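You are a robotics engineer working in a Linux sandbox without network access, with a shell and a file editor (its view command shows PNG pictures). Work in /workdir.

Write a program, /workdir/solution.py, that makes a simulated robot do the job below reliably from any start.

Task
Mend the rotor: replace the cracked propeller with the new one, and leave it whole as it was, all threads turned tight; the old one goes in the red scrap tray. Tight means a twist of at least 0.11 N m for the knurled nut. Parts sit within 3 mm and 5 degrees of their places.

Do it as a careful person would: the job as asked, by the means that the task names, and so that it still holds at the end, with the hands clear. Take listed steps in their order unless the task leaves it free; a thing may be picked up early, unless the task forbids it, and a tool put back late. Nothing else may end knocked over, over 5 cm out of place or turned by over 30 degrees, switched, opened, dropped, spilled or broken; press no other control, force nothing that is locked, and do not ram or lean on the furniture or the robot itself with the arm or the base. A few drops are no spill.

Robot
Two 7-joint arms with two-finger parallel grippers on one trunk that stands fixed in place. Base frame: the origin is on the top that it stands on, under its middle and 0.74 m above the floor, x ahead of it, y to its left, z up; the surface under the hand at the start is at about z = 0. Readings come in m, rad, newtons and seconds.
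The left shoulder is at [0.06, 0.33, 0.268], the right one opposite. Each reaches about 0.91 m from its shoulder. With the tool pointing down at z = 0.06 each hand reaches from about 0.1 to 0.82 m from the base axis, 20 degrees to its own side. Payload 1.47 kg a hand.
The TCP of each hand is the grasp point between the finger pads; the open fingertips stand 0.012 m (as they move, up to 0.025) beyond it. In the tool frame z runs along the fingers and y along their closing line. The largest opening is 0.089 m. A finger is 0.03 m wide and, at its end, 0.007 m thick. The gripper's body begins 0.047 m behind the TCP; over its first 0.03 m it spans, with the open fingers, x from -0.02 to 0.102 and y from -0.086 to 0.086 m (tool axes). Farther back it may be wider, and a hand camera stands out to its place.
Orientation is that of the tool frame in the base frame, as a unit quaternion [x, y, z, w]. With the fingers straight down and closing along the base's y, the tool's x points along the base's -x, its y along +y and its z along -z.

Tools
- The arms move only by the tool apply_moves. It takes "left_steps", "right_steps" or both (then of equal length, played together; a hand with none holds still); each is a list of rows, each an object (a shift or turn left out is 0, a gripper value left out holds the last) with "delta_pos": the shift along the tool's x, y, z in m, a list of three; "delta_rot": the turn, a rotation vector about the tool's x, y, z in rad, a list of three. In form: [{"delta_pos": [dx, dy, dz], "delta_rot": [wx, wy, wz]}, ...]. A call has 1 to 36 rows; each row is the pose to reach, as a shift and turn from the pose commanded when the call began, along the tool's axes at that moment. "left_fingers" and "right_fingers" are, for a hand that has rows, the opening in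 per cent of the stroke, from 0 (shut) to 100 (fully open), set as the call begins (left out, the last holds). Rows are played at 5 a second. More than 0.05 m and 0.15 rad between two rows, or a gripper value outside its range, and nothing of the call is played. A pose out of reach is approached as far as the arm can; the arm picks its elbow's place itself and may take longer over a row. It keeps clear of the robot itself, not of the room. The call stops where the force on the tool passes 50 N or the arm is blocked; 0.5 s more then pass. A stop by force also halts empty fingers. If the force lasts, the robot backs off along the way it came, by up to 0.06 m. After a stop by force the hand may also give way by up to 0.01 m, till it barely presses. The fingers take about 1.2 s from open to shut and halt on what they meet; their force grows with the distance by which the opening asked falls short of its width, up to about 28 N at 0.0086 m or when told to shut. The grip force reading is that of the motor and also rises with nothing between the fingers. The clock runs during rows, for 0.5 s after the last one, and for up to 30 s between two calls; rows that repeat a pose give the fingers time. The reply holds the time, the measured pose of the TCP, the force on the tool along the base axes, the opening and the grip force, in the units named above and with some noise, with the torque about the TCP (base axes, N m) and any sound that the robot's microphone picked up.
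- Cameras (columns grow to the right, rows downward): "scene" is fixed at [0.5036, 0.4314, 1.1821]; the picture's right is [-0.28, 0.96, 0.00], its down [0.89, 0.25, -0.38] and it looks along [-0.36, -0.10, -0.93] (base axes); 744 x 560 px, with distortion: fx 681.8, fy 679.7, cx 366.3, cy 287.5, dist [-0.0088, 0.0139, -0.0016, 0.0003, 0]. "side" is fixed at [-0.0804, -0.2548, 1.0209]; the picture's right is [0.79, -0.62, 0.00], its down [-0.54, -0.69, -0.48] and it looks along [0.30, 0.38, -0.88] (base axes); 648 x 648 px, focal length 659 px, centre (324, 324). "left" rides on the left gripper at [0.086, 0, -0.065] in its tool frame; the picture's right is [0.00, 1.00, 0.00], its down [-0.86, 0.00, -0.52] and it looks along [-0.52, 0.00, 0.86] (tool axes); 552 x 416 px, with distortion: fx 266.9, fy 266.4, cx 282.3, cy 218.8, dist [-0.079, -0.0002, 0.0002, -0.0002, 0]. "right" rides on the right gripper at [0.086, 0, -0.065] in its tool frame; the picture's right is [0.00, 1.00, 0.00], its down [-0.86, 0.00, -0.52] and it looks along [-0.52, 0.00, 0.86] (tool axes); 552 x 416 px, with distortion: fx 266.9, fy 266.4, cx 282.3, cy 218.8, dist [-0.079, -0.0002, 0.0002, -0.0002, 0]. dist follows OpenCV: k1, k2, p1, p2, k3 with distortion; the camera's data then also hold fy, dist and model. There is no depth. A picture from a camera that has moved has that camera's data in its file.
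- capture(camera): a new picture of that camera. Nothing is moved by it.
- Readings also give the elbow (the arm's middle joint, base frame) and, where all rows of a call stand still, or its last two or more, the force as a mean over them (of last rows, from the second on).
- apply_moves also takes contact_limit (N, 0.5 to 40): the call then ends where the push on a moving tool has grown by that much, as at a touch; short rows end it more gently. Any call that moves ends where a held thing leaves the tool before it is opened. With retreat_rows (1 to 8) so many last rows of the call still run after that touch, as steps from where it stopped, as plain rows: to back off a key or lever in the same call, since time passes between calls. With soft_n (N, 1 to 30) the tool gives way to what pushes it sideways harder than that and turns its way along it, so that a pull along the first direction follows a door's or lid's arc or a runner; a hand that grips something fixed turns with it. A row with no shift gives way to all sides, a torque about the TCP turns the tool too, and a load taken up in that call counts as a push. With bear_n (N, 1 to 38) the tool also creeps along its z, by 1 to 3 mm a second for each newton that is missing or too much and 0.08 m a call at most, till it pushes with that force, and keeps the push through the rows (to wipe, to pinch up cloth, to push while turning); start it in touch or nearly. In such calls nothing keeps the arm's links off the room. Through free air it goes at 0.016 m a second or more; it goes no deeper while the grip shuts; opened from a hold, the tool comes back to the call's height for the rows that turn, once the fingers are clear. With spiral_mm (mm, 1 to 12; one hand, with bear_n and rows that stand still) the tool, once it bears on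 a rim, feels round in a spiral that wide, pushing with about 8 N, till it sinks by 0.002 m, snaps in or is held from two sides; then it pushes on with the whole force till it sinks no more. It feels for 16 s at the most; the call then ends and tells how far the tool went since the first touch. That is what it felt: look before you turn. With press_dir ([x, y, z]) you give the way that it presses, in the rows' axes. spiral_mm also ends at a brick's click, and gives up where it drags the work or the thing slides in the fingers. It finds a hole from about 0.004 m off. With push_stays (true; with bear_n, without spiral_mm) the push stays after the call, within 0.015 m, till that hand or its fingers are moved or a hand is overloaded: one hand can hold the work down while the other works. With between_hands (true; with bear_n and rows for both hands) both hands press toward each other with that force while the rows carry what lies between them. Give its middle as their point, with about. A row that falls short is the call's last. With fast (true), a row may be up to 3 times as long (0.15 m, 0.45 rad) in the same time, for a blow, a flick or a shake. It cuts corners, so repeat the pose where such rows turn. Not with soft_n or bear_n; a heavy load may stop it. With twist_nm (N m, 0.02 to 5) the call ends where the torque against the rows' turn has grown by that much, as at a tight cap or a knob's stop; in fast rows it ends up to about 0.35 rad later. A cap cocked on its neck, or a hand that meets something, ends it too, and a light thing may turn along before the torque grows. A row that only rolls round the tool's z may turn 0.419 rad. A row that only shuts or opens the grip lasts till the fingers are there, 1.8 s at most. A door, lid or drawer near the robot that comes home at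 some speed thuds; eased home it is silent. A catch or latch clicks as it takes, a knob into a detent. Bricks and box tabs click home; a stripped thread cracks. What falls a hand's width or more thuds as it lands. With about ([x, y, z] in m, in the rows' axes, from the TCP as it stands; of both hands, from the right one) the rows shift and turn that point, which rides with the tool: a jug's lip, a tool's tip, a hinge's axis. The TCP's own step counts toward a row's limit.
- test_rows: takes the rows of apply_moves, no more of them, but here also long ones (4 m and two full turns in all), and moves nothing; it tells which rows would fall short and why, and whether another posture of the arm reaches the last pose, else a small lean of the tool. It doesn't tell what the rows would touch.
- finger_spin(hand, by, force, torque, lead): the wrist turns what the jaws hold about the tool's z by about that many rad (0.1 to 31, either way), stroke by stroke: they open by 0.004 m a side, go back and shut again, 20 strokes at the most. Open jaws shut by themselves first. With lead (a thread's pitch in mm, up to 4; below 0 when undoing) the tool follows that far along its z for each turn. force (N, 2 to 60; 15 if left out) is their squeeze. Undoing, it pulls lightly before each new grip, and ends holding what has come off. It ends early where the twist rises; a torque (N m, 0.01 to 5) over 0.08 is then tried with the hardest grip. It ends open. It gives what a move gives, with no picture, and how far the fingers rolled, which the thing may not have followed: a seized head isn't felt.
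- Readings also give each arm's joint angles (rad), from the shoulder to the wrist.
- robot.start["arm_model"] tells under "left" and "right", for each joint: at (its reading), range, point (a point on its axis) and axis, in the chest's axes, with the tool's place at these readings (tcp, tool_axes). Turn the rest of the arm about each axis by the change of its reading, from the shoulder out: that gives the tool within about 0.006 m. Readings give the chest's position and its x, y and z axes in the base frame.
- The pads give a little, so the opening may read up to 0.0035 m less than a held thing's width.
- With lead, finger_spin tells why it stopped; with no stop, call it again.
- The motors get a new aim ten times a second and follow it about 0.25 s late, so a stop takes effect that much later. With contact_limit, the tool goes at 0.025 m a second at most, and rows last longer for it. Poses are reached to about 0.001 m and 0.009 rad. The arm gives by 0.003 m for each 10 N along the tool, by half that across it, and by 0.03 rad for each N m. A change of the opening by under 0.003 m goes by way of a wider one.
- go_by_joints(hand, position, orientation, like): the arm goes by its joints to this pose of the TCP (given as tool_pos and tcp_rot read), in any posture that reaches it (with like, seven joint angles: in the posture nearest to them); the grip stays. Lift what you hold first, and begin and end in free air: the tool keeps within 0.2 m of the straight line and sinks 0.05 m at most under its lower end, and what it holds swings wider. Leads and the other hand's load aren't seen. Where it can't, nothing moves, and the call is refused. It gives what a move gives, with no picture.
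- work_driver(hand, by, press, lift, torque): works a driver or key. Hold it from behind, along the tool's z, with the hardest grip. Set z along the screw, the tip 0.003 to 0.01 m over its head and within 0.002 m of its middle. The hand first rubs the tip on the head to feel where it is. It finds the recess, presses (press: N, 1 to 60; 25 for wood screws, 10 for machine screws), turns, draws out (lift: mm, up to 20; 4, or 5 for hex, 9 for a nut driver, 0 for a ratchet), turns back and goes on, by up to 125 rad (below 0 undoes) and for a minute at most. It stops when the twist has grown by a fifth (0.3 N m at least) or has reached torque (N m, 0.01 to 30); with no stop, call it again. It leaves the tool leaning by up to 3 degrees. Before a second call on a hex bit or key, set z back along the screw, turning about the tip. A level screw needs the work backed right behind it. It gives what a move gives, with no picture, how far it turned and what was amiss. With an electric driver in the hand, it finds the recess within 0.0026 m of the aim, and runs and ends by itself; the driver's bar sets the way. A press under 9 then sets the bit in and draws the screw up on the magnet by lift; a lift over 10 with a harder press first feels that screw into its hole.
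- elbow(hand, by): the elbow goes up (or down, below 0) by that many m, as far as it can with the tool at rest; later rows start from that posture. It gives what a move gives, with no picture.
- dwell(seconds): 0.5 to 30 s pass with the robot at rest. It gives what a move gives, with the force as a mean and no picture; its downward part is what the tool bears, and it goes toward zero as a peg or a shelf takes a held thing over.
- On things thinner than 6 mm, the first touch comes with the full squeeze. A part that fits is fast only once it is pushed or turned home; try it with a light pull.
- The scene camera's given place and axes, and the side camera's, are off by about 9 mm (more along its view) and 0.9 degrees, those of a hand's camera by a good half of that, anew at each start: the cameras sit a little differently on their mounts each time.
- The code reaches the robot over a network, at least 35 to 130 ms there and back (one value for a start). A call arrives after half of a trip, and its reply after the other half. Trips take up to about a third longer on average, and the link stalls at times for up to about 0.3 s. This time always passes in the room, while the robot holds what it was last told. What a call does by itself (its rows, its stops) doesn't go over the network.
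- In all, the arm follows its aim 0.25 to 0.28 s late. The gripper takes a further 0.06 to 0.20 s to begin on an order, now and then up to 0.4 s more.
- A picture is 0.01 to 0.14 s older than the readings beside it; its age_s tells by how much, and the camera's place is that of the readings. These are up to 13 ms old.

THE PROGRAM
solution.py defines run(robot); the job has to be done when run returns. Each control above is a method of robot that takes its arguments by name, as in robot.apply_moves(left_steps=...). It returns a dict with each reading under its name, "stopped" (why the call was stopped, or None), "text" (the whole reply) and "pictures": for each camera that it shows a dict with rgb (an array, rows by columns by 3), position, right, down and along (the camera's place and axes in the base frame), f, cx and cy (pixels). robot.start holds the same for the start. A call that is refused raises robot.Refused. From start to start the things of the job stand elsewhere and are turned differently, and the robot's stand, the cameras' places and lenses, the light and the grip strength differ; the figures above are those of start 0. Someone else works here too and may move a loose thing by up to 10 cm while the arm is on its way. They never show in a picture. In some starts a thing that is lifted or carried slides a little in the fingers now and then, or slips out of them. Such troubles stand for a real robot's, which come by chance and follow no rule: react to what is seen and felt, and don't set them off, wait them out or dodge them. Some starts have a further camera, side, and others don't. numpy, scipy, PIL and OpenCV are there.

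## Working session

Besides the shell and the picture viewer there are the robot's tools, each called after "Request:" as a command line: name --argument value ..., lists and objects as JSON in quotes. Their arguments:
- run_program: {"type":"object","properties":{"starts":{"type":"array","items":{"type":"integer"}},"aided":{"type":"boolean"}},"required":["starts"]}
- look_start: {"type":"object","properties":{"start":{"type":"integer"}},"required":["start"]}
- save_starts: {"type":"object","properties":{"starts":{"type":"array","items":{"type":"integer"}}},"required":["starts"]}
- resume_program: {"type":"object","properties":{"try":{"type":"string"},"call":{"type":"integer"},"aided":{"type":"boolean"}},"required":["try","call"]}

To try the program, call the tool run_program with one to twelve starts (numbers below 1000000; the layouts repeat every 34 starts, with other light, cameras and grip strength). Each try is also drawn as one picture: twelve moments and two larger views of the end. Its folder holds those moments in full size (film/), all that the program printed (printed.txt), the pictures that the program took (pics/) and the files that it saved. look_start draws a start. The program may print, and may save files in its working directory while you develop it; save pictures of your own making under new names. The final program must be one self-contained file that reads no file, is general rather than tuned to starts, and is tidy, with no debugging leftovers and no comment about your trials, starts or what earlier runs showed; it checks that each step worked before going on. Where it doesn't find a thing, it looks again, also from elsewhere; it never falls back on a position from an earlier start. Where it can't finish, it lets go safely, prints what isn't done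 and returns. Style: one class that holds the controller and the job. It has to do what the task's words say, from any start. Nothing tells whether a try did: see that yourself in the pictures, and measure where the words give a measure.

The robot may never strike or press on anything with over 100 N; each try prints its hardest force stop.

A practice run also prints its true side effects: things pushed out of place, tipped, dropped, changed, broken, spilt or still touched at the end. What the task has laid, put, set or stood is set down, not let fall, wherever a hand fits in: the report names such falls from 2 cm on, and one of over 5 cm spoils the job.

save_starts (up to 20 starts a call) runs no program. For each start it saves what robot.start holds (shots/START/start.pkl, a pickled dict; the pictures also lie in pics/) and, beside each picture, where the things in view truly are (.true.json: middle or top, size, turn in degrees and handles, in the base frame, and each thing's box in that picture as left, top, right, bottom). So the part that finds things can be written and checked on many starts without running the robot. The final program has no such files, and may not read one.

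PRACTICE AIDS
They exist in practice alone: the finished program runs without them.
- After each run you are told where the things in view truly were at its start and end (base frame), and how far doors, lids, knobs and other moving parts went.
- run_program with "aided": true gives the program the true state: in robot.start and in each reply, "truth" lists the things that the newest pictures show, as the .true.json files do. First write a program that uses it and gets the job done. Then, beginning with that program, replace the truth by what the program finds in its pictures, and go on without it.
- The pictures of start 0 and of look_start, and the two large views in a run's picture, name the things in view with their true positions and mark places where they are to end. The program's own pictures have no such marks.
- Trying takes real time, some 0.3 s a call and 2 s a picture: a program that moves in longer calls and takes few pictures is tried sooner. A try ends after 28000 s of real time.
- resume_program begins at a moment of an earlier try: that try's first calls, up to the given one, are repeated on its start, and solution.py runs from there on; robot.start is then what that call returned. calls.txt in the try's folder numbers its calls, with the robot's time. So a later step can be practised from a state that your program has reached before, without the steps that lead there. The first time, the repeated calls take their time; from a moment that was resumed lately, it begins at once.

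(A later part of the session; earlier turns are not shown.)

```bash
cd /workdir; for d in runs/05[0-9]_* runs/06[0-9]_* runs/04[0-9]_*; do [ -f $d/log.txt ] && { m=$(grep "   mount" $d/log.txt | tr -d '\n'); [ -n "$m" ] && echo "$(basename $d) $m"; }; done | sed 's/   mount//g' | cut -c1-260 | tail -70
```

```text
052_start29  [-1.689   3.7315  3.7185 -8.8466 -3.1126 -1.1622] [-1.9418  4.6369  8.9553 -0.5339  0.2983  0.5752]
052_start32  [ 0.1544  2.0493  0.0497 -1.3383 -0.5057 -0.3408] [-0.0431  2.9028 -3.5102 -0.7388  1.4663  0.6311] [ 3.5484 -0.3716 -0.4156 -4.8819  3.6413  0.9742]
052_start33  [-1.4811 -0.4647 -2.1453  4.3542 -1.2401 -0.2175] [ -2.0819  -2.6127 -10.7328  -6.1782   2.7942   2.382 ] [ 1.3284 -3.9742 -2.1815 -7.3868  2.1411  0.3818]
052_start41  [ 3.4079  1.0867 -0.9903  0.2562  2.6088  0.1372] [3.6646 0.6463 6.4675 4.8676 3.6523 0.9746]
052_start49  [-0.8762  6.2882  1.7976 -5.4767 -3.4207 -1.6455] [ 0.811   5.5942  9.6027 -1.7718 -6.8407 -4.3021] [  0.2785   1.5289 -17.7736  -4.0382  -0.9945  -0.7196]
052_start6  [-0.6816 -1.0956 -0.6269  2.0533 -0.2962  0.1574] [-0.567  -2.7048  2.5791 -1.4522  2.5562  1.9433] [ 8.4258 -1.4784 -1.0621  1.7445  5.987   0.7539]
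053_start16  [ 1.3733 -2.4548  6.4687  3.8944  2.5369  0.7426]
054_start8  [  2.3171   2.5533  -5.0219 -11.6957  -3.3124  -2.7004]
055_start100  [-3.808   3.9656  3.0115 -7.5941 -2.4931  0.0506] [-3.783   3.4253  5.1032 -8.0071 -2.1094  0.3416] [ 2.3866  0.6512  1.8114 -8.2432  4.566   1.2598]
055_start101  [-1.0989  4.1632 -1.4066 -0.0388 -1.2627 -0.2423] [-2.019   3.4645 -5.4189 -3.5358  4.2528  3.4657] [-6.1922 -4.0382 -3.1254 -5.9297  4.3048  5.2305]
055_start102  [-3.036   2.3916  2.51   -5.7018 -7.179  -3.0825] [-2.5746  1.2517 10.4773 -4.4709 -8.4942 -4.3582] [ 1.2081 -5.008   6.9203 -3.2254  1.1788  0.2674]
055_start103  [-1.9804 -0.5018 -0.8764  2.0528 -4.3908 -1.7718] [-1.848  -1.5436  0.3088 -0.6655 -3.7597 -1.2358] [ 1.7166  0.9675 -5.56   -2.8326  1.8404  0.4215]
055_start104  [-1.7635  0.6305  2.201  -4.2934 -3.4389 -1.4269] [-1.039   0.6177  3.7539 -3.6713 -7.336  -3.9089] [ 0.2872 -3.7967  2.4358  0.9137  1.6061 -0.3918]
055_start105  [ 1.9969 -3.3773  3.8667 -4.0816 -0.7889 -1.4259] [ 3.4199 -3.8145 14.9088  0.3771 -4.5644 -4.2705] [ 1.1341  6.3809 -0.7802 -7.7063  4.4261  2.5118]
055_start106  [-0.2001  2.3858  0.5316 -2.2291 -3.8265 -2.1118] [ 0.6816  2.3037  2.2942  0.3676 -5.2167 -3.2053] [ 3.2685 -4.0777  2.8776 -1.0739  1.8077  0.021 ]
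055_start107  [ 2.2973  3.9264 -1.0436 -0.8416  2.8681  0.7904] [ 1.6483  3.0316 -1.0113 -1.5225  9.4249  5.1742] [ -0.1614   0.6525   0.4562 -10.1005   0.7871   0.7527]
055_start108  [-1.4085 -0.0398 -0.5447  1.0691 -1.3002 -0.0964] [-1.4448 -1.0059  0.0365  0.5271  2.2715  2.1144] [-4.1931 -1.9412 -5.2412 -4.0525 -8.2325 -4.1437]
055_start109  [-2.6475  0.2109  0.9451 -1.6716 -3.4979 -1.067 ] [-2.3352  0.3166  0.8447 -1.667  -5.3683 -2.1366]
055_start110  [-2.0505 -4.7003  0.4864  2.345  -0.6178  0.4713] [-1.8193 -5.0917 -0.8772  0.214   0.923   1.8765] [-0.8411 -2.0558  7.1511 -3.3878 -2.2679 -0.7281]
055_start111  [-0.5338  4.6002  2.8076 -7.8181 -0.9119 -0.2723] [-0.6164  4.6569  3.6071 -9.0106  0.3222  0.2685]
058_start112  [ 4.15    4.2855  0.0017 -2.6535  2.7129 -0.077 ] [ 5.0897  2.8457  0.6426 -5.8038  2.786  -0.7631]
058_start113  [ 1.7709  4.7407  0.3706 -3.7494  1.1623  0.1202] [ 0.8159  4.5477 -1.5205 -2.4337  6.9642  3.1837] [-5.6245 -1.1664  7.1507 -7.0758 -1.2058  1.922 ]
058_start114  [ 3.2102  3.406  -1.4819  0.3582  4.9682  1.7597] [ 2.8762  2.596  -2.9308 -0.8801  8.799   4.0817]
058_start115  [ 2.3279 -1.2967 -1.2317  3.0226  0.1189 -0.8348] [ 3.2021 -4.1638 -6.0362 -7.3549  0.7868 -1.5748]
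058_start116  [-4.3791  2.2166 -1.2182  1.5576 -1.1221  1.2104] [-3.4631  2.7837 -0.117   3.9874 -0.8835  0.6799] [ -2.2756   4.0793 -11.4401 -15.0698   4.6154   3.0562]
058_start117  [ 1.1005  0.5237 -0.1062 -0.2914  1.6834  0.7334] [ 1.0431 -1.4624 -1.1405 -5.9716  6.5039  3.4715] [-0.5419  3.9396  1.7352 -8.7761 -3.142  -1.9728]
058_start118  [-0.1111  1.6895 -0.8366  0.39   -2.4663 -1.5292] [ 0.7698  1.781  -0.4979  1.6497 -5.8321 -3.8437]
058_start119  [-3.359  -3.5236 -0.8007  3.8779 -2.6743 -0.2943] [-2.6836 -4.9437 -0.1068 -0.8238 -2.5592 -0.7252]
058_start120  [-4.4006  0.881   1.0992 -1.7878 -6.0593 -1.9025] [-5.1055  1.5533  7.3683  5.1729 -0.1615  0.8931] [ 2.2777  5.2945  4.4266 -0.0138 -0.5483 -1.0125]
058_start121  [ 0.0558  3.6029  1.9011 -5.0931 -2.0581 -1.3598] [ 0.0724  4.4294 11.7416  3.6816 -0.4978 -0.4311] [-3.3139 -0.2913  9.7178 -2.6015  1.7787  2.7436]
058_start122  [-0.7095  1.8233 -1.5132  1.6417 -1.7122 -0.7261] [ -0.1405   1.4494 -10.0222  -2.5203  -2.3994  -1.6908]
058_start123  [-3.0036  2.3664  1.6565 -3.7751 -0.0609  1.3991] [-3.5233  1.9667  9.3851  0.129   6.9822  5.4336] [ -3.6639   2.2271   6.2354 -11.4123   5.4345   3.8385]
059_start112  [ 4.1652  4.6522 -0.2282 -2.6013  2.1685 -0.5074] [ 4.8352  2.7544  0.6222 -6.0664  3.2303 -0.0056] [ 1.9023  2.533  -8.6191 -4.4871  1.9573  0.7776]
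059_start113  [ 1.7406  3.9909  1.1948 -4.5571  2.4045  0.716 ] [ 1.2651  3.6307 -1.3323 -7.1958  4.6357  2.5117] [-5.5298 -1.3123  7.2221 -6.5965 -1.1996  1.455 ]
059_start114  [ 3.1464  2.709  -0.6314 -0.5355  5.335   1.9218] [ 2.3664  2.0582 -2.5219 -4.6498 12.0932  6.2553] [ 2.5639  5.3254  1.6664 -2.5625  4.7159  1.5763]
059_start115  [ 2.359  -1.0226 -1.8025  3.4633  0.0579 -0.9629] [ 3.1395 -4.0209 -6.2649 -6.7159  0.8879 -0.8623] [  0.1881  -0.9472 -11.3553  -4.5662   1.4732   1.0793]
059_start116  [-3.9508  1.635  -0.4639  0.4284 -2.476   0.1078] [-3.7651  2.5517 -0.0886  3.9281 -0.1009  1.3032] [ -2.254    4.2969 -11.3841 -13.5329   4.6251   3.3488]
059_start117  [ 0.9783  0.6755 -0.4548  0.2364  1.825   0.919 ] [ 1.4291 -1.3926 -1.1    -5.8495  4.5689  1.8718] [-0.5899  4.2851  1.4512 -7.4268 -3.2479 -1.9249]
059_start118  [-0.2277  1.9541 -0.8941  0.5273 -2.345  -1.2549] [ 0.4196  1.6716 -0.559   1.3176 -3.5557 -2.1845] [ 3.743  -7.5628 -9.2601  7.3643  1.5139 -0.8583]
059_start119  [-3.1526 -3.1091 -1.5631  4.9226 -3.5418 -0.792 ] [-3.065  -4.5573 -0.3045  1.1616 -0.4695  0.6642] [ 1.6542 -5.4132  0.9266  5.3815  2.6904  1.5872]
059_start120  [-4.5497  1.3058  0.492  -1.2152 -5.4877 -1.507 ] [-4.0967  1.1413  7.3605  2.8329 -5.9853 -2.4524] [1.5739 5.2053 4.4817 0.5967 3.1011 2.0739]
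059_start121  [-0.1359  3.9811  1.4987 -4.5257 -1.3001 -0.9106] [-0.0959  5.5888 11.4867 10.2324  0.9523  0.7801] [-3.6758 -0.1351  9.592  -1.4559  3.7296  3.8597]
059_start122  [-0.4815  1.8813 -1.7839  2.1888 -2.1209 -1.0942] [ -0.7701   1.7607 -10.109   -0.6399   0.9658   0.9432] [ 6.0725  2.1665  3.547  -1.2751 -0.4868 -2.7171]
059_start123  [-2.6636  2.2176  1.8694 -4.1128 -0.9503  0.541 ] [-3.5562  1.9546  9.6468  0.1123  7.6513  5.7474] [-3.5316  2.4217  6.0409 -9.4434  2.3411  2.6885]
063_start2013  [ 0.3009  2.2217 -2.4334  3.2036 -0.6229 -0.4904] [  0.1773   4.6384 -15.8128   6.3258  -1.0365  -0.8433]
063_start2017  [-3.6407 -4.9488  4.7386 -4.6999 -2.0871  0.2413] [-4.4962 -3.9051  8.8255  0.4742  2.9436  3.6026] [ 0.8933 -1.3869 -1.7109 -6.6584 -4.0599 -3.2043]
040_start11  [ 1.7463  4.2616 -0.8793 -0.7057  0.1553 -0.6307] [ 2.1873  4.3723 -1.3276  3.222  -0.7393 -1.1095] [ 1.3613 -0.7401  9.6266  3.3507 -1.2778 -1.6517]
040_start12  [ 2.6786  4.6568 -2.6386  1.9599  1.1153 -0.4827] [ 3.4499  3.6991 -1.4801  2.5383  2.2392 -0.1234] [ 0.0833  2.8394 -2.0277 -6.5354 -0.5375 -0.6162]
040_start13  [-2.8203 -0.0087 -0.5335  0.8986 -1.3252  0.3204] [-3.4718 -0.2018 -2.3795  3.5972  0.443   2.2007] [ 1.2858  2.7     8.2522 -3.3644  0.0122 -0.7081]
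040_start14  [-1.5371  0.3491 -3.5289  6.7389  0.4381  0.9875] [-1.6293 -0.799  -1.8995  5.9266  4.1301  3.3116] [ 3.0367  2.2506 -6.4478 -5.6045  0.5572 -1.0312]
040_start17  [-1.2322  2.4088 -1.4724  1.268   0.1129  0.5554] [-0.4238  2.5977 -7.1042 -0.0039  0.8776  1.0772] [ 2.5071 -1.1738  2.3645  7.1895 -1.8832 -2.1453]
040_start18  [-0.7013  4.1289 -1.8658  0.9678  0.3905  0.6849] [-1.1224  1.7475 -4.3022 -8.7984  7.4973  4.6093] [ 0.1387 -5.0268 -4.9817  0.1924  4.5789  1.4861]
040_start19  [-0.4397  1.8021  1.0311 -3.0329  1.3618  1.0189] [-1.8879  2.3297 -1.134  -2.6909  7.2255  5.3602] [-3.1924 -5.4444 -6.9515 -3.6516 -2.2289 -0.4442]
040_start2  [-1.7594 -2.2537  0.4625  0.8557 -3.6443 -1.5509] [-1.7043 -1.0886  6.2315 10.3593 -2.7156 -0.6937] [  6.5703  -6.1056  -1.1637 -12.0724  -1.1506  -3.622 ]
040_start20  [-0.809   0.6486 -0.7459  0.7317  0.7937  0.8551] [-0.851  -0.2214  2.5608  0.8581  5.8634  3.904 ] [ 3.2558  3.739  -0.6501 -2.5064 -7.1178 -5.6424]
040_start21  [-3.1874 -4.5458  0.1923  2.821  -5.4323 -1.9705] [-2.8994 -5.2645 -4.9478 -1.8249 -6.5519 -2.8872] [ -4.2283   2.4705  -1.2092 -10.7483   9.6936   6.7589]
040_start26  [-0.4624  2.1623  1.2637 -3.404  -1.1253 -0.5768] [-1.0106  0.7352  1.5258 -6.3845  3.8153  2.6519] [ 4.2426 -2.2329  3.0843  1.5021  8.6736  3.6449]
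040_start8  [ 0.8937 -3.0014  2.0445 -1.331   0.4088 -0.186 ] [ 0.6291 -4.8201  4.1838 -6.8541  3.7696  1.4774] [ 1.8858  3.2059 -5.5613 -8.204  -0.693  -2.0746]
042_start22  [-1.7653 -1.6502 -1.1316  3.2145 -1.7172 -0.3516] [-2.086  -1.5135 -7.0476  0.936   0.8608  1.4934] [-2.1492  1.3741 -9.8449 -2.8551 -6.9131 -3.2037]
042_start24  [-1.6869  2.5962  3.1469 -6.6478 -1.9628 -0.6641] [-1.6111  1.7485  8.9629 -8.2398  0.4672  0.2242] [ 3.8561  2.2366  6.003  -6.3667 -7.9841 -6.3294]
042_start25  [-1.9318 -3.3462  0.1719  2.0656 -1.0197  0.2278] [-2.329  -3.7263 -1.1108  2.111   2.1208  2.0174] [ 1.4481  7.0565 -0.268  -5.6705 -5.4376 -3.734 ]
042_start28  [ 4.6089 -1.0491  1.286  -3.3281  5.8808  1.7   ] [ 4.0761 -1.1374  8.6174  2.1898 11.6985  5.4635] [ 0.1799  3.2029 -1.4399 -3.0289 -0.3317 -0.5075]
042_start30  [-0.9386 -3.9961 -2.9827  8.0372 -2.8476 -1.3671] [ -0.1492  -3.5037 -12.6603   8.5492  -6.0232  -3.5295] [ 4.062   2.1333 -1.3379 -2.3579  2.638  -0.0367]
042_start31  [-2.1533 -1.2145 -2.7463  6.3932 -1.0776  0.3533] [-2.9309 -2.3609 -5.3162  1.8189  4.3743  3.7117] [ 0.5692  3.2677  9.5808 -2.4804  0.6599 -0.3038]
042_start32  [-0.0291  2.251  -0.0561 -1.3536 -0.1792 -0.1102] [ 0.7874  2.7648 -3.4431 -0.5369 -3.3415 -2.3494] [ 3.0349  0.3523 -0.9642 -0.4371  7.9342  3.5355]
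042_start41  [ 3.5313  1.836  -2.214   2.3287  1.2241 -0.8481] [3.6601 0.4255 6.6866 3.7408 3.672  0.6687]
042_start43  [ 2.7976  3.2324  1.3112 -4.4043  3.5565  1.015 ] [ 1.8206  4.1319  2.9911 -0.1289  8.4984  4.37  ]
042_start49  [-1.2189  6.1876  1.9071 -6.0977 -2.6273 -1.0151] [ 0.6154  6.0679  9.2577  1.5395 -5.3899 -3.6152] [  0.4033   0.9395 -18.8016  -6.8613  -0.9321  -1.0448]
042_start57  [-0.3937  0.0504 -0.3492  1.1966 -2.5547 -1.3368] [ 0.249  -0.6064 -1.2219  1.8236 -3.2242 -1.8739] [ -0.4674   2.72    -5.3248 -12.9464  -0.5025  -0.0629]
042_start61  [-3.5674  1.6923  2.7489 -5.5787 -4.1024 -1.0235] [-2.6892  1.709  13.1998 -0.0844 -3.6514 -1.168 ]
```

```bash
cd /workdir; sed -n 336,362p runs/063_start2013/log.txt | cut -c1-230; grep -n "sight_load\|!! \|>> \|measure" runs/063_start2013/log.txt | sed -n 30,140p | cut -c1-200
```

```text
>> fit new propeller
>> pick_up new propeller
>> use right
#284 t=513 R n=5 {'f': 49.44} [0.2109, 0.2522, 0.1689] psi 80.6 F [-0.6, 0.2, 0.0] Mz 0.0 op 0.0437  q 0.77 0.61 0.72 1.53 E 0.18 -0.16 0.48
#286 t=515 elbowR n=0 {'by': 0.2} [0.2111, 0.2526, 0.169] psi 80.6 F [0.5, 0.0, -0.4] Mz -0.01 op 0.0437 ['right hand out of reach, approached as far as the arm can: row 1'] q 1.16 0.50 0.19 1.55 E 0.12 -0.15 0.50
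#287 t=517 R n=5  [0.2228, 0.0899, 0.1673] psi 80.1 F [0.2, -0.1, 0.3] Mz -0.01 op 0.0437  q 1.01 0.01 0.19 2.21 E 0.08 -0.28 0.56
#288 t=518 R n=5  [0.2349, -0.0737, 0.1698] psi 79.6 F [-0.6, -0.9, 0.3] Mz 0.01 op 0.0437  q 0.95 -0.49 0.02 2.68 E 0.00 -0.41 0.55
#289 t=520 R n=5  [0.2487, -0.2364, 0.1686] psi 79.6 F [-0.7, -0.4, -0.3] Mz -0.02 op 0.0437  q 0.69 -0.99 -0.23 2.94 E -0.10 -0.48 0.47
#290 t=521 elbowR n=0 {'by': 0.2} [0.2486, -0.2361, 0.1684] psi 79.3 F [0.3, -0.5, -0.4] Mz 0.0 op 0.0437 ['right hand out of reach, approached as far as the arm can: row 1'] q 0.56 -0.97 -0.09 2.94 E -0.12 -0.44 0.48
#291 t=522 R n=5  [0.2591, -0.3989, 0.1712] psi 78.9 F [-0.5, 0.7, 0.5] Mz 0.0 op 0.0437  q 0.20 -1.07 -0.50 2.91 E -0.17 -0.40 0.45
#292 t=524 elbowR n=0 {'by': 0.2} [0.2593, -0.3988, 0.1711] psi 79.0 F [-0.6, -1.2, 0.2] Mz 0.03 op 0.0437 ['right hand out of reach, approached as far as the arm can: row 1'] q -0.14 -0.98 -0.18 2.93 E -0.15 -0.31 0.47
#293 t=525 R n=3  [0.1996, -0.4932, 0.1699] psi 78.1 F [0.1, 0.3, 0.1] Mz -0.03 op 0.0437  q -0.38 -1.03 -0.46 2.91 E -0.16 -0.27 0.46
#294 t=526 elbowR n=0 {'by': 0.2} [0.2005, -0.4937, 0.1697] psi 78.2 F [-0.9, -0.7, 0.0] Mz 0.04 op 0.0437 ['right hand out of reach, approached as far as the arm can: row 1'] q -0.58 -0.96 -0.27 2.92 E -0.12 -0.22 0.48
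#295 t=528 R n=5  [0.1404, -0.5871, 0.1679] psi 77.3 F [-0.4, -0.7, -0.3] Mz -0.02 op 0.0437  q -0.70 -0.76 -0.55 2.77 E -0.09 -0.24 0.51
#296 capture right
   = hole_pair right [ 0.1414 -0.5869  1.35  ] 0.0130 0.0200 -> [[ 0.1253 -0.6045] [ 0.1345 -0.5614]]
   = measure right new propeller [ 0.1414 -0.5869  1.35  ] -> [ 0.1299 -0.5829  1.3603]
   = stripe right [ 0.1299 -0.5829  1.3603] -> 0.99344206
#297 t=533 R n=5 {'cl': 5} [0.1297, -0.5815, 0.068] psi 77.8 F [0.4, 0.3, 0.5] Mz 0.0 op 0.0437  q -0.70 -0.51 -0.73 2.94 E -0.05 -0.28 0.55
#298 capture right
   T new propeller [0.081, -0.575, 0.007] 78.0 0;
   = hole_pair right [ 0.1299 -0.5829  1.3603] 0.0130 0.0200 -> None
   = measure right new propeller [ 0.1299 -0.5829  1.3603] -> None
   = spot [right] new propeller [ 0.1299 -0.5829  1.3603] 0.1300 -> [0.5017,[ 0.0747 -0.5945  1.35  ]]
!! pick_up: RuntimeError the new propeller does not show where it was
>> fit new propeller
>> retrieve new propeller
269:>> lift_off plate
270:>> use right
283:>> grasp plate 0.0550
286:>> park
293:>> set_down
294:>> lower 0.0000
301:   = measure right plate [ 0.38    0.1    -1.5673] -> [ 0.3804  0.1008 -1.5708]
303:>> take_off cracked propeller
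304:>> lift_off cracked propeller
305:>> use right
311:>> grasp cracked propeller 0.0420
314:>> scrap
322:   = measure right tray [0.2081 0.2623 1.4243] -> [0.211  0.2523 1.4068]
326:>> lower 0.0040
334:   = measure right cracked propeller [0.211  0.2523 1.4068] 0.0040 -> [0.2112 0.2522 1.4124]
336:>> fit new propeller
337:>> pick_up new propeller
338:>> use right
352:   = measure right new propeller [ 0.1414 -0.5869  1.35  ] -> [ 0.1299 -0.5829  1.3603]
358:   = measure right new propeller [ 0.1299 -0.5829  1.3603] -> None
360:!! pick_up: RuntimeError the new propeller does not show where it was
361:>> fit new propeller
362:>> retrieve new propeller
363:>> grope new propeller
383:>> use right
392:>> grasp new propeller -0.0120
395:>> park
401:>> set_down
402:>> lower 0.0000
408:>> pick_up new propeller
409:>> use right
416:   = measure right new propeller [ 0.26   -0.46   -3.1381] -> [ 0.264  -0.4594 -3.1365]
422:   = measure right new propeller [ 0.264  -0.4594 -3.1365] -> [ 0.2639 -0.4596 -3.1323]
427:>> grasp new propeller 0.0000
432:   = measure right new propeller [ 0.2639 -0.4596 -3.132 ] -0.0035 0.0200 -> [ 0.2678 -0.4572 -3.1268]
433:   = sight_load -> [-0.0015  0.0001]
434:>> draw_out [ 0.2639 -0.4596 -3.1323]
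452:   = measure right new propeller [ 0.195  -0.1488  1.5741] 0.0846 0.0200 -> [ 0.1967 -0.1486  1.5732]
453:   = sight_load -> [0.0003 0.    ]
458:>> fit plate
459:>> pick_up plate
460:>> use right
468:   = measure right plate [ 0.3804  0.1008 -1.5708] -> [ 0.3806  0.1006 -1.5708]
471:   = measure right plate [ 0.3806  0.1006 -1.5708] -> [ 0.3804  0.1006 -1.5708]
475:>> grasp plate 0.0000
479:   = measure right plate [ 0.3805  0.1006 -1.5706] -0.0034 0.0200 -> [ 0.3771  0.1024 -1.5708]
480:   = sight_load -> [-0.0016  0.0004]
488:   = measure right plate [ 0.1947 -0.1488 -1.5676] 0.0847 0.0200 -> [ 0.1917 -0.1488 -1.5708]
489:   = sight_load -> [-0.0015  0.0005]
494:>> screw_on first nut
495:>> pick_up first nut
496:>> use right
502:   = measure right first nut [ 0.2811 -0.278   0.7888] -> [ 0.2804 -0.2782  0.7888]
505:   = measure right first nut [ 0.2804 -0.2782  0.7888] -> [ 0.2808 -0.278   0.7888]
509:>> grasp first nut 0.0000
513:   = measure right first nut [ 0.2808 -0.278   0.7889] -0.0034 0.0050 -> [ 0.2766 -0.279   0.7889]
514:   = sight_load -> [-0.0017 -0.    ]
519:>> start_thread first nut -1.4966 1.5034
525:   = measure right first nut [ 0.1944 -0.1269  1.5032] 0.0805 0.0050 -> [ 0.194  -0.1292  1.5032]
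526:   = sight_load -> [-0.0016  0.0002]
574:>> screw_on second nut
575:>> pick_up second nut
576:>> use right
584:   = measure right second nut [ 0.2809 -0.3781 -0.2584] -> [ 0.2817 -0.3786 -0.2584]
587:   = measure right second nut [ 0.2817 -0.3786 -0.2584] -> [ 0.2812 -0.3785 -0.2584]
591:>> grasp second nut 0.0000
595:   = measure right second nut [ 0.2814 -0.3785 -0.2569] -0.0033 0.0050 -> [ 0.2787 -0.3743 -0.2569]
596:   = sight_load -> [-0.0037 -0.    ]
604:>> start_thread second nut -1.4966 1.5034
610:   = measure right second nut [ 0.1949 -0.171   1.5034] 0.0803 0.0050 -> [ 0.1957 -0.1752  1.5034]
611:   = sight_load -> [-0.0039 -0.0002]
616:!! start_thread: RuntimeError the second nut did not take the thread
617:>> park
624:>> set_down
625:>> lower 0.0000
631:>> screw_on second nut
632:>> retrieve second nut
633:>> grope second nut
667:>> use right
675:>> grasp second nut -0.0120
678:>> stand_up second nut
687:>> set_down
688:>> lower 0.0000
706:>> tip_over second nut 0.6543 [ 0.34   -0.5     0.033   0.6543]
714:>> grasp second nut 0.0000
720:>> set_down 1.0500
730:>> lower 0.0000
759:>> tip_over second nut 0.6543 [ 0.34   -0.5     0.033   0.6543]
767:>> grasp second nut 0.0000
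773:>> set_down 1.0500
780:!! set_down: RuntimeError the second nut slipped out of the fingers
781:>> screw_on second nut
782:>> retrieve second nut
783:>> grope second nut
846:>> use right
855:>> grasp second nut -0.0120
858:>> stand_up second nut
864:>> set_down
865:>> lower 0.0000
890:>> tip_over second nut 0.6543 [ 0.34   -0.5     0.033   0.6543]
898:>> grasp second nut 0.0000
904:>> set_down 1.0500
914:>> lower 0.0000
944:>> tip_over second nut 0.6543 [ 0.34   -0.5     0.033   0.6543]
952:>> grasp second nut 0.0000
958:>> set_down 1.0500
968:>> lower 0.0000
1005:>> pick_up second nut
1006:>> use right
1013:   = measure right second nut [ 0.3521 -0.4907  0.6543] -> [ 0.3517 -0.4909  0.6543]
1016:   = measure right second nut [ 0.3517 -0.4909  0.6543] -> [ 0.3512 -0.4907  0.6543]
```

```bash
cd /workdir; sed -n 101,123p runs/063_start2013/log.txt | cut -c1-200; sed -n 494,535p runs/063_start2013/log.txt | cut -c1-200;  sed -n 574,630p runs/063_start2013/log.txt | cut -c1-220
```

```text
>> gauge_studs
>> use right
#76 t=104 R n=5 {'f': 60.67} [0.2991, 0.0001, 0.1691] psi 15.7 F [0.6, -0.4, 0.2] Mz 0.01 op 0.0533  q 0.76 -0.13 0.18 2.37 E 0.06 -0.32 0.56
#78 t=106 R n=2  [0.2591, -0.0404, 0.1693] psi 15.7 F [-0.3, -0.3, 0.0] Mz 0.0 op 0.0533  q 0.78 -0.33 0.19 2.55 E 0.01 -0.35 0.56
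#79 t=108 R n=6  [0.1943, -0.1501, 0.1679] psi 0.7 F [0.0, 0.4, 0.0] Mz 0.01 op 0.0533  q 0.76 -0.90 0.17 2.91 E -0.09 -0.46 0.49
#81 t=111 R n=9  [0.1945, -0.1492, 0.172] psi -50.7 F [-0.2, 0.0, 0.1] Mz -0.01 op 0.0533  q 0.55 -0.93 0.36 2.88 E -0.13 -0.42 0.48
#82 capture right
   T knurled nut [0.195, -0.128, 0.073] -90.0 0; knurled nut [0.195, -0.172, 0.073] -90.0 0;
   = hole_pair right [ 0.1948 -0.1494 -1.5568] 0.0825 0.0200 -> [[ 0.1949 -0.1296] [ 0.1952 -0.1701]]
#84 t=115 R n=15  [0.1949, -0.1487, 0.172] psi 52.2 F [0.3, -0.6, 0.4] Mz 0.02 op 0.0533  q 0.98 -0.88 -0.05 2.89 E -0.05 -0.49 0.49
#85 capture right
   = hole_pair right [ 0.1948 -0.1494 -1.5568] 0.0825 0.0200 -> [[ 0.1956 -0.1276] [ 0.1954 -0.1685]]
#87 t=117 R n=9  [0.1943, -0.1497, 0.1325] psi 0.7 F [-0.2, 0.2, 0.4] Mz -0.05 op 0.0533  q 0.78 -0.83 0.17 2.98 E -0.08 -0.45 0.50
#88 capture right
   = hole_pair right [ 0.1948 -0.1494 -1.5568] 0.0825 0.0200 -> [[ 0.1979 -0.1293] [ 0.198  -0.1691]]
#90 t=120 R n=10  [0.1948, -0.1499, 0.1333] psi -56.5 F [0.2, -0.7, 0.1] Mz 0.01 op 0.0533  q 0.58 -0.87 0.39 2.97 E -0.11 -0.42 0.49
#91 capture right
   = hole_pair right [ 0.1948 -0.1494 -1.5568] 0.0825 0.0200 -> [[ 0.1963 -0.1323] [ 0.1965 -0.1717]]
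#93 t=125 R n=17  [0.1948, -0.1491, 0.1321] psi 58.0 F [1.3, 0.1, 0.1] Mz 0.0 op 0.0533  q 0.98 -0.81 -0.06 2.98 E -0.04 -0.48 0.51
#94 capture right
   = hole_pair right [ 0.1948 -0.1494 -1.5568] 0.0825 0.0200 -> [[ 0.1965 -0.1262] [ 0.1967 -0.166 ]]
   = calibrate <lambda> [ 0.1948 -0.1494 -1.5568] 0.0825 [-0.0220,0.0220] [0.1725 0.1725 0.1325 0.1325 0.1325] 0.4000 -> [ 0.1946 -0.149  -1.5674]
   mount [  0.1773   4.6384 -15.8128   6.3258  -1.0365  -0.8433]
>> screw_on first nut
>> pick_up first nut
>> use right
#399 t=709 R n=3  [0.195, -0.1501, 0.1701] psi 0.1 F [-0.2, 0.1, 0.8] Mz 0.01 op 0.08  q 0.81 -0.90 0.12 2.90 E -0.08 -0.46 0.49
#400 t=711 R n=5 {'f': 44.94} [0.195, -0.1502, 0.1698] psi 0.0 F [0.1, 0.3, -0.3] Mz 0.02 op 0.0401  q 0.80 -0.89 0.12 2.90 E -0.08 -0.47 0.49
#402 t=714 R n=8  [0.2814, -0.2799, 0.1692] psi 45.3 F [-0.5, 0.5, 1.0] Mz -0.01 op 0.0401  q 0.68 -0.95 -0.44 2.88 E -0.09 -0.48 0.48
#403 capture right
   T clamp plate [0.195, -0.15, 0.059] -90.0 0;
   = measure right first nut [ 0.2811 -0.278   0.7888] -> [ 0.2804 -0.2782  0.7888]
#404 t=719 R n=5 {'cl': 5} [0.2807, -0.2771, 0.073] psi 45.2 F [-0.3, -0.7, 1.0] Mz 0.0 op 0.0401  q 0.65 -0.67 -0.57 3.05 E -0.04 -0.44 0.52
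#405 capture right
   = measure right first nut [ 0.2804 -0.2782  0.7888] -> [ 0.2808 -0.278   0.7888]
#406 t=720 R n=3  [0.2807, -0.2771, 0.0731] psi 45.2 F [-0.6, -0.3, -0.1] Mz 0.0 op 0.0401  q 0.65 -0.67 -0.57 3.05 E -0.04 -0.44 0.52
#407 t=722 R n=2 {'cl': 5} [0.2794, -0.2775, 0.0375] psi 45.2 F [-0.8, 0.1, 0.7] Mz -0.03 op 0.0401  q 0.66 -0.47 -0.62 3.08 E 0.00 -0.41 0.55
#408 t=724 R n=3 {'cl': 4} [0.2795, -0.2773, 0.0329] psi 45.2 F [0.4, -0.6, 0.0] Mz 0.0 op 0.0401  q 0.66 -0.44 -0.62 3.08 E 0.01 -0.41 0.56
>> grasp first nut 0.0000
#409 t=726 R n=5 {'f': 0.0} [0.2795, -0.2773, 0.0329] psi 45.2 F [-0.3, -1.0, -0.1] Mz 0.01 op 0.0218  q 0.66 -0.44 -0.62 3.08 E 0.01 -0.41 0.56
#410 capture right
   T knurled nut [0.279, -0.277, 0.01] 112.0 0;
   = measure right first nut [ 0.2808 -0.278   0.7889] -0.0034 0.0050 -> [ 0.2766 -0.279   0.7889]
   = sight_load -> [-0.0017 -0.    ]
#411 t=728 R n=5  [0.2795, -0.276, 0.1705] psi 45.3 F [-0.9, 0.5, -0.5] Mz 0.03 op 0.0218  q 0.69 -0.95 -0.43 2.88 E -0.09 -0.48 0.48
#413 t=730 elbowR n=0 {'by': 0.2} [0.2798, -0.276, 0.1707] psi 45.2 F [-0.8, -0.3, -0.3] Mz 0.03 op 0.0218 ['right hand out of reach, approached as far as the arm can: row 1'] q 0.46 -0.89 -0.21 2.89 
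#414 t=732 R n=8  [0.1937, -0.1264, 0.1694] psi 0.2 F [0.3, 0.1, 0.0] Mz -0.03 op 0.0218  q 0.59 -0.84 0.38 2.85 E -0.10 -0.42 0.50
   = reach_nut first nut -> [-1.4966,1.5034]
>> start_thread first nut -1.4966 1.5034
#417 t=735 R n=2 {'cl': 4} [0.1936, -0.1271, 0.121] psi 0.2 F [0.2, 0.3, -0.2] Mz 0.02 op 0.0218  q 0.60 -0.74 0.43 2.94 E -0.09 -0.40 0.52
#418 t=736 R n=5  [0.1939, -0.1269, 0.1211] psi 86.3 F [0.0, 0.1, -1.1] Mz 0.0 op 0.0218  q 0.89 -0.69 0.12 2.95 E -0.03 -0.44 0.53
#419 t=738 R n=3 {'cl': 4} [0.1941, -0.1266, 0.1166] psi 86.0 F [-0.3, 0.2, -0.6] Mz 0.01 op 0.0218  q 0.89 -0.68 0.12 2.96 E -0.03 -0.44 0.53
#420 capture right
   T knurled nut [0.194, -0.126, 0.093] 153.0 0;
   = measure right first nut [ 0.1944 -0.1269  1.5032] 0.0805 0.0050 -> [ 0.194  -0.1292  1.5032]
   = sight_load -> [-0.0016  0.0002]
#421 t=739 R n=3  [0.1945, -0.1257, 0.1166] psi 86.0 F [0.0, -1.1, -0.3] Mz 0.0 op 0.0218  q 0.89 -0.67 0.12 2.96 E -0.03 -0.44 0.53
#422 t=742 R n=13 {'cl': 2.5} [0.1936, -0.1253, 0.1031] psi 86.0 F [0.0, -0.3, 1.4] Mz -0.01 op 0.0218 ['row 12: touch'] q 0.89 -0.63 0.12 2.98 E -0.03 -0.43 0.54
#423 t=744 R n=9 {'bear_n': 3} [0.1948, -0.1245, 0.1031] psi -86.0 F [-0.1, 0.8, 5.4] Mz 0.0 op 0.0218  q 0.35 -0.79 0.75 2.94 E -0.12 -0.36 0.50
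#424 t=746 R n=5 {'cl': 5} [0.1949, -0.1259, 0.1028] psi -86.1 F [0.0, 0.5, -0.3] Mz 0.02 op 0.0213 ['row 4: touch'] q 0.34 -0.78 0.75 2.94 E -0.12 -0.36 0.50
#425 t=748 R n=5 {'f': 34.04} [0.1944, -0.1246, 0.103] psi -85.5 F [0.2, -0.6, 0.3] Mz -0.04 op 0.0304  q 0.34 -0.78 0.76 2.94 E -0.12 -0.35 0.50
#426 t=749 R n=3  [0.1941, -0.1247, 0.106] psi -85.5 F [0.0, -0.8, -0.9] Mz -0.02 op 0.0304  q 0.34 -0.79 0.75 2.93 E -0.12 -0.36 0.50
#427 t=750 R n=3  [0.1947, -0.127, 0.1064] psi -85.7 F [-1.2, -0.3, 0.7] Mz -0.02 op 0.0304  q 0.35 -0.80 0.74 2.94 E -0.12 -0.36 0.50
#428 t=753 R n=12 {'f': 34.04} [0.194, -0.1274, 0.1017] psi 86.4 F [0.1, 0.3, -0.5] Mz -0.02 op 0.0304  q 0.89 -0.63 0.12 2.98 E -0.03 -0.43 0.54
#429 t=755 R n=4 {'f': 0.0} [0.195, -0.127, 0.102] psi 86.0 F [3.3, -1.7, -0.3] Mz 0.03 op 0.0222  q 0.89 -0.63 0.12 2.98 E -0.03 -0.43 0.54
>> screw_on second nut
>> pick_up second nut
>> use right
#469 t=856 R n=2  [0.1935, -0.1284, 0.1698] psi 1.9 F [-0.5, 0.5, -0.1] Mz 0.03 op 0.0301  q 0.59 -0.85 0.39 2.85 E -0.11 -0.42 0.50
#470 t=858 R n=5 {'f': 44.94} [0.1936, -0.1287, 0.1701] psi 1.9 F [-0.4, 0.0, -0.3] Mz 0.02 op 0.0398  q 0.59 -0.85 0.38 2.85 E -0.11 -0.42 0.50
#472 t=860 elbowR n=0 {'by': 0.2} [0.1935, -0.1288, 0.17] psi 1.9 F [0.3, 0.5, -0.2] Mz 0.04 op 0.0398 ['right hand out of reach, approached as far as the arm can: row 1'] q 0.68 -0.83 0.30 2.85 E -0.09 -0.43 0.50
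#473 t=862 R n=4  [0.2371, -0.2525, 0.1677] psi -14.5 F [-0.6, 0.0, 0.4] Mz -0.01 op 0.0398  q 0.38 -1.07 0.03 2.98 E -0.16 -0.42 0.45
#474 t=864 R n=6  [0.2822, -0.3775, 0.1692] psi -14.5 F [-0.5, 0.8, 0.2] Mz -0.03 op 0.0398  q 0.10 -0.91 -0.30 2.89 E -0.14 -0.37 0.49
#475 capture right
   T knurled nut [0.195, -0.128, 0.073] 7.0 0;
   = measure right second nut [ 0.2809 -0.3781 -0.2584] -> [ 0.2817 -0.3786 -0.2584]
#476 t=869 R n=5 {'cl': 5} [0.2827, -0.3777, 0.0739] psi -14.5 F [0.2, 0.4, -0.4] Mz 0.0 op 0.0398  q 0.08 -0.64 -0.40 3.06 E -0.08 -0.36 0.53
#477 capture right
   = measure right second nut [ 0.2817 -0.3786 -0.2584] -> [ 0.2812 -0.3785 -0.2584]
#478 t=870 R n=3  [0.2828, -0.3777, 0.074] psi -14.5 F [-0.8, 0.7, 0.1] Mz 0.01 op 0.0398  q 0.08 -0.64 -0.40 3.06 E -0.08 -0.36 0.53
#479 t=872 R n=2 {'cl': 5} [0.2829, -0.3775, 0.0367] psi -14.5 F [0.0, -0.4, -0.6] Mz 0.0 op 0.0398  q 0.09 -0.43 -0.43 3.08 E -0.01 -0.36 0.56
#480 t=873 R n=3 {'cl': 4} [0.2844, -0.3771, 0.0324] psi -14.5 F [1.0, -1.0, -0.4] Mz 0.05 op 0.0398  q 0.09 -0.39 -0.44 3.08 E -0.00 -0.36 0.56
>> grasp second nut 0.0000
#481 t=876 R n=5 {'f': 0.0} [0.2843, -0.3771, 0.0323] psi -14.5 F [-0.1, 0.1, 0.9] Mz 0.04 op 0.0212  q 0.09 -0.39 -0.44 3.08 E -0.00 -0.36 0.56
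#482 capture right
   T knurled nut [0.282, -0.376, 0.01] -119.0 0;
   = measure right second nut [ 0.2814 -0.3785 -0.2569] -0.0033 0.0050 -> [ 0.2787 -0.3743 -0.2569]
   = sight_load -> [-0.0037 -0.    ]
#483 t=877 R n=5  [0.2838, -0.3784, 0.1712] psi -14.5 F [0.6, -0.7, 0.2] Mz -0.02 op 0.0212  q 0.11 -0.90 -0.32 2.88 E -0.14 -0.37 0.49
#485 t=879 elbowR n=0 {'by': 0.2} [0.2842, -0.3785, 0.1712] psi -14.5 F [0.0, 0.9, -0.5] Mz -0.01 op 0.0212 ['right hand out of reach, approached as far as the arm can: row 1'] q 0.02 -0.88 -0.23 2.88 E -0.13 -0.34 0.50
#486 t=881 R n=4  [0.2411, -0.2683, 0.1703] psi -14.5 F [0.4, -0.1, -0.8] Mz -0.01 op 0.0212  q 0.25 -1.09 0.08 2.98 E -0.17 -0.38 0.45
#487 t=882 R n=4  [0.2003, -0.1614, 0.1708] psi -14.5 F [-1.1, 0.3, 0.4] Mz 0.04 op 0.0212  q 0.48 -0.98 0.38 2.90 E -0.14 -0.41 0.47
#488 t=883 elbowR n=0 {'by': 0.2} [0.201, -0.1616, 0.1709] psi -14.5 F [-0.1, -0.1, 0.9] Mz 0.04 op 0.0212 ['right hand out of reach, approached as far as the arm can: row 1'] q 0.58 -0.95 0.28 2.90 E -0.12 -0.43 0.48
#489 t=884 R n=4  [0.1953, -0.1715, 0.1703] psi 0.5 F [-0.6, 0.7, 1.0] Mz -0.02 op 0.0212  q 0.65 -0.99 0.21 2.93 E -0.12 -0.45 0.47
   = reach_nut second nut -> [-1.4966,1.5034]
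>> start_thread second nut -1.4966 1.5034
#492 t=887 R n=2 {'cl': 4} [0.1956, -0.1715, 0.1213] psi 0.5 F [0.5, 0.2, -0.5] Mz 0.0 op 0.0212  q 0.66 -0.92 0.24 3.05 E -0.11 -0.44 0.48
#493 t=889 R n=5  [0.1959, -0.1707, 0.1203] psi 86.3 F [0.8, 0.0, -1.0] Mz 0.0 op 0.0212  q 0.94 -0.89 -0.09 3.05 E -0.05 -0.49 0.49
#494 t=890 R n=3 {'cl': 4} [0.1959, -0.1706, 0.1157] psi 86.1 F [-0.5, 0.0, 0.2] Mz -0.01 op 0.0212  q 0.94 -0.87 -0.09 3.06 E -0.05 -0.49 0.49
#495 capture right
   T knurled nut [0.196, -0.173, 0.093] -19.0 0;
   = measure right second nut [ 0.1949 -0.171   1.5034] 0.0803 0.0050 -> [ 0.1957 -0.1752  1.5034]
   = sight_load -> [-0.0039 -0.0002]
#496 t=891 R n=3  [0.1959, -0.1675, 0.116] psi 86.1 F [-0.1, 0.1, -0.1] Mz 0.04 op 0.0212  q 0.94 -0.86 -0.09 3.05 E -0.05 -0.48 0.50
#497 t=894 R n=13 {'cl': 2.5} [0.1961, -0.1668, 0.1026] psi 86.6 F [-0.4, -0.8, 0.7] Mz 0.03 op 0.0212 ['row 12: touch'] q 0.94 -0.81 -0.09 3.07 E -0.04 -0.48 0.51
#498 t=897 R n=9 {'bear_n': 3} [0.1965, -0.167, 0.1026] psi -85.8 F [0.9, -0.4, 2.5] Mz -0.01 op 0.0212  q 0.40 -0.92 0.60 3.05 E -0.14 -0.38 0.48
#499 t=898 R n=5 {'cl': 5} [0.1958, -0.1675, 0.1071] psi -85.5 F [0.5, 0.6, -0.8] Mz -0.01 op 0.0212  q 0.41 -0.93 0.59 3.04 E -0.14 -0.39 0.48
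!! start_thread: RuntimeError the second nut did not take the thread
>> park
   = free_places second nut {'right'} -> [[ 0.28   -0.26    5.5012],[ 0.3    -0.3     2.3596],[ 0.3    -0.34    5.5012],[ 0.28   -0.38    6.0248],[ 0.28   -0.42    0.0034]]
#501 t=900 R n=3  [0.1949, -0.1687, 0.1682] psi -85.5 F [0.9, -0.1, -0.2] Mz 0.01 op 0.0212  q 0.37 -1.07 0.48 2.92 E -0.17 -0.39 0.45
#503 t=902 elbowR n=0 {'by': 0.2} [0.195, -0.168, 0.1682] psi -85.5 F [0.3, 0.4, -0.7] Mz 0.02 op 0.0212 ['right hand out of reach, approached as far as the arm can: row 1'] q 0.71 -0.98 0.16 2.94 E -0.11 -0.46 0.48
#504 t=904 R n=3  [0.2381, -0.2129, 0.1681] psi -65.4 F [-0.6, 0.1, -0.1] Mz -0.02 op 0.0212  q 0.66 -0.95 -0.07 2.93 E -0.10 -0.46 0.48
#505 t=904 R n=1  [0.2382, -0.2127, 0.1705] psi -65.4 F [0.4, -1.3, -1.5] Mz 0.01 op 0.0212  q 0.66 -0.95 -0.07 2.92 E -0.10 -0.46 0.48
#506 t=906 R n=5  [0.2814, -0.2589, 0.1716] psi -44.7 F [-0.6, -0.9, -0.9] Mz -0.03 op 0.0212  q 0.62 -0.88 -0.29 2.88 E -0.09 -0.46 0.49
>> set_down
>> lower 0.0000
#507 t=912 R n=5 {'cl': 4} [0.2816, -0.2587, 0.0482] psi -44.8 F [1.1, 0.4, -0.2] Mz -0.01 op 0.0212  q 0.59 -0.47 -0.39 3.07 E -0.00 -0.40 0.55
#508 t=914 R n=33 {'cl': 3} [0.2816, -0.2587, 0.0324] psi -44.8 F [-0.3, 0.3, 0.7] Mz -0.02 op 0.0212 ['row 12: touch'] q 0.59 -0.37 -0.40 3.07 E 0.02 -0.38 0.56
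#509 t=917 R n=5 {'f': 44.04} [0.2816, -0.2587, 0.0324] psi -44.8 F [0.3, -1.2, 0.2] Mz 0.01 op 0.0396  q 0.59 -0.37 -0.40 3.07 E 0.02 -0.38 0.56
#510 t=918 R n=4  [0.2803, -0.2578, 0.0733] psi -44.8 F [1.0, 0.4, 0.4] Mz -0.01 op 0.0396  q 0.58 -0.61 -0.35 3.05 E -0.04 -0.42 0.54
#511 t=919 R n=3  [0.2802, -0.2582, 0.1706] psi -44.7 F [0.2, -0.5, 0.3] Mz 0.01 op 0.0396  q 0.61 -0.88 -0.29 2.88 E -0.09 -0.45 0.49
```

```bash
cd /workdir; grep -n "sight_load\|!! \|start_thread" runs/063_start2013/log.txt | cut -c1-200; cat runs/063_start2013/printed.txt; cat runs/062_start2013/printed.txt; ls runs/063_start2013; ls runs/063_start2013/pics | wc -l
```

```text
360:!! pick_up: RuntimeError the new propeller does not show where it was
433:   = sight_load -> [-0.0015  0.0001]
453:   = sight_load -> [0.0003 0.    ]
480:   = sight_load -> [-0.0016  0.0004]
489:   = sight_load -> [-0.0015  0.0005]
514:   = sight_load -> [-0.0017 -0.    ]
519:>> start_thread first nut -1.4966 1.5034
526:   = sight_load -> [-0.0016  0.0002]
596:   = sight_load -> [-0.0037 -0.    ]
604:>> start_thread second nut -1.4966 1.5034
611:   = sight_load -> [-0.0039 -0.0002]
616:!! start_thread: RuntimeError the second nut did not take the thread
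780:!! set_down: RuntimeError the second nut slipped out of the fingers
1025:   = sight_load -> [-0.0006  0.0003]
1036:>> start_thread second nut -1.4966 1.5034
1043:   = sight_load -> [-0.0006 -0.    ]
1135:   = sight_load -> [0. 0.]
1139:   = sight_load -> [0. 0.]
Trying again: the new propeller does not show where it was.
Trying again: the second nut did not take the thread.
Trying again: the second nut slipped out of the fingers.
The rotor is mended and the cracked propeller lies in the scrap tray.
calls 993 sim 1669 real 1688 cpu 62
Trying again: the plate has moved.
Trying again: the first nut did not take the thread.
Trying again: the first nut did not take the thread.
Trying again: the first nut did not take the thread.
Trying again: the first nut did not take the thread.
Trying again: the second nut did not take the thread.
The rotor is mended and the cracked propeller lies in the scrap tray.
calls.txt
film
film.png
log.txt
pics
printed.txt
solution.py
state01_22.pkl
state02_57.pkl
state03_57.pkl
state04_75.pkl
state05_94.pkl
state06_162.pkl
state07_229.pkl
state08_257.pkl
state09_265.pkl
state10_283.pkl
state11_371.pkl
state12_397.pkl
state13_467.pkl
state14_941.pkl
state15_954.pkl
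state16_968.pkl
state17_990.pkl
162
```

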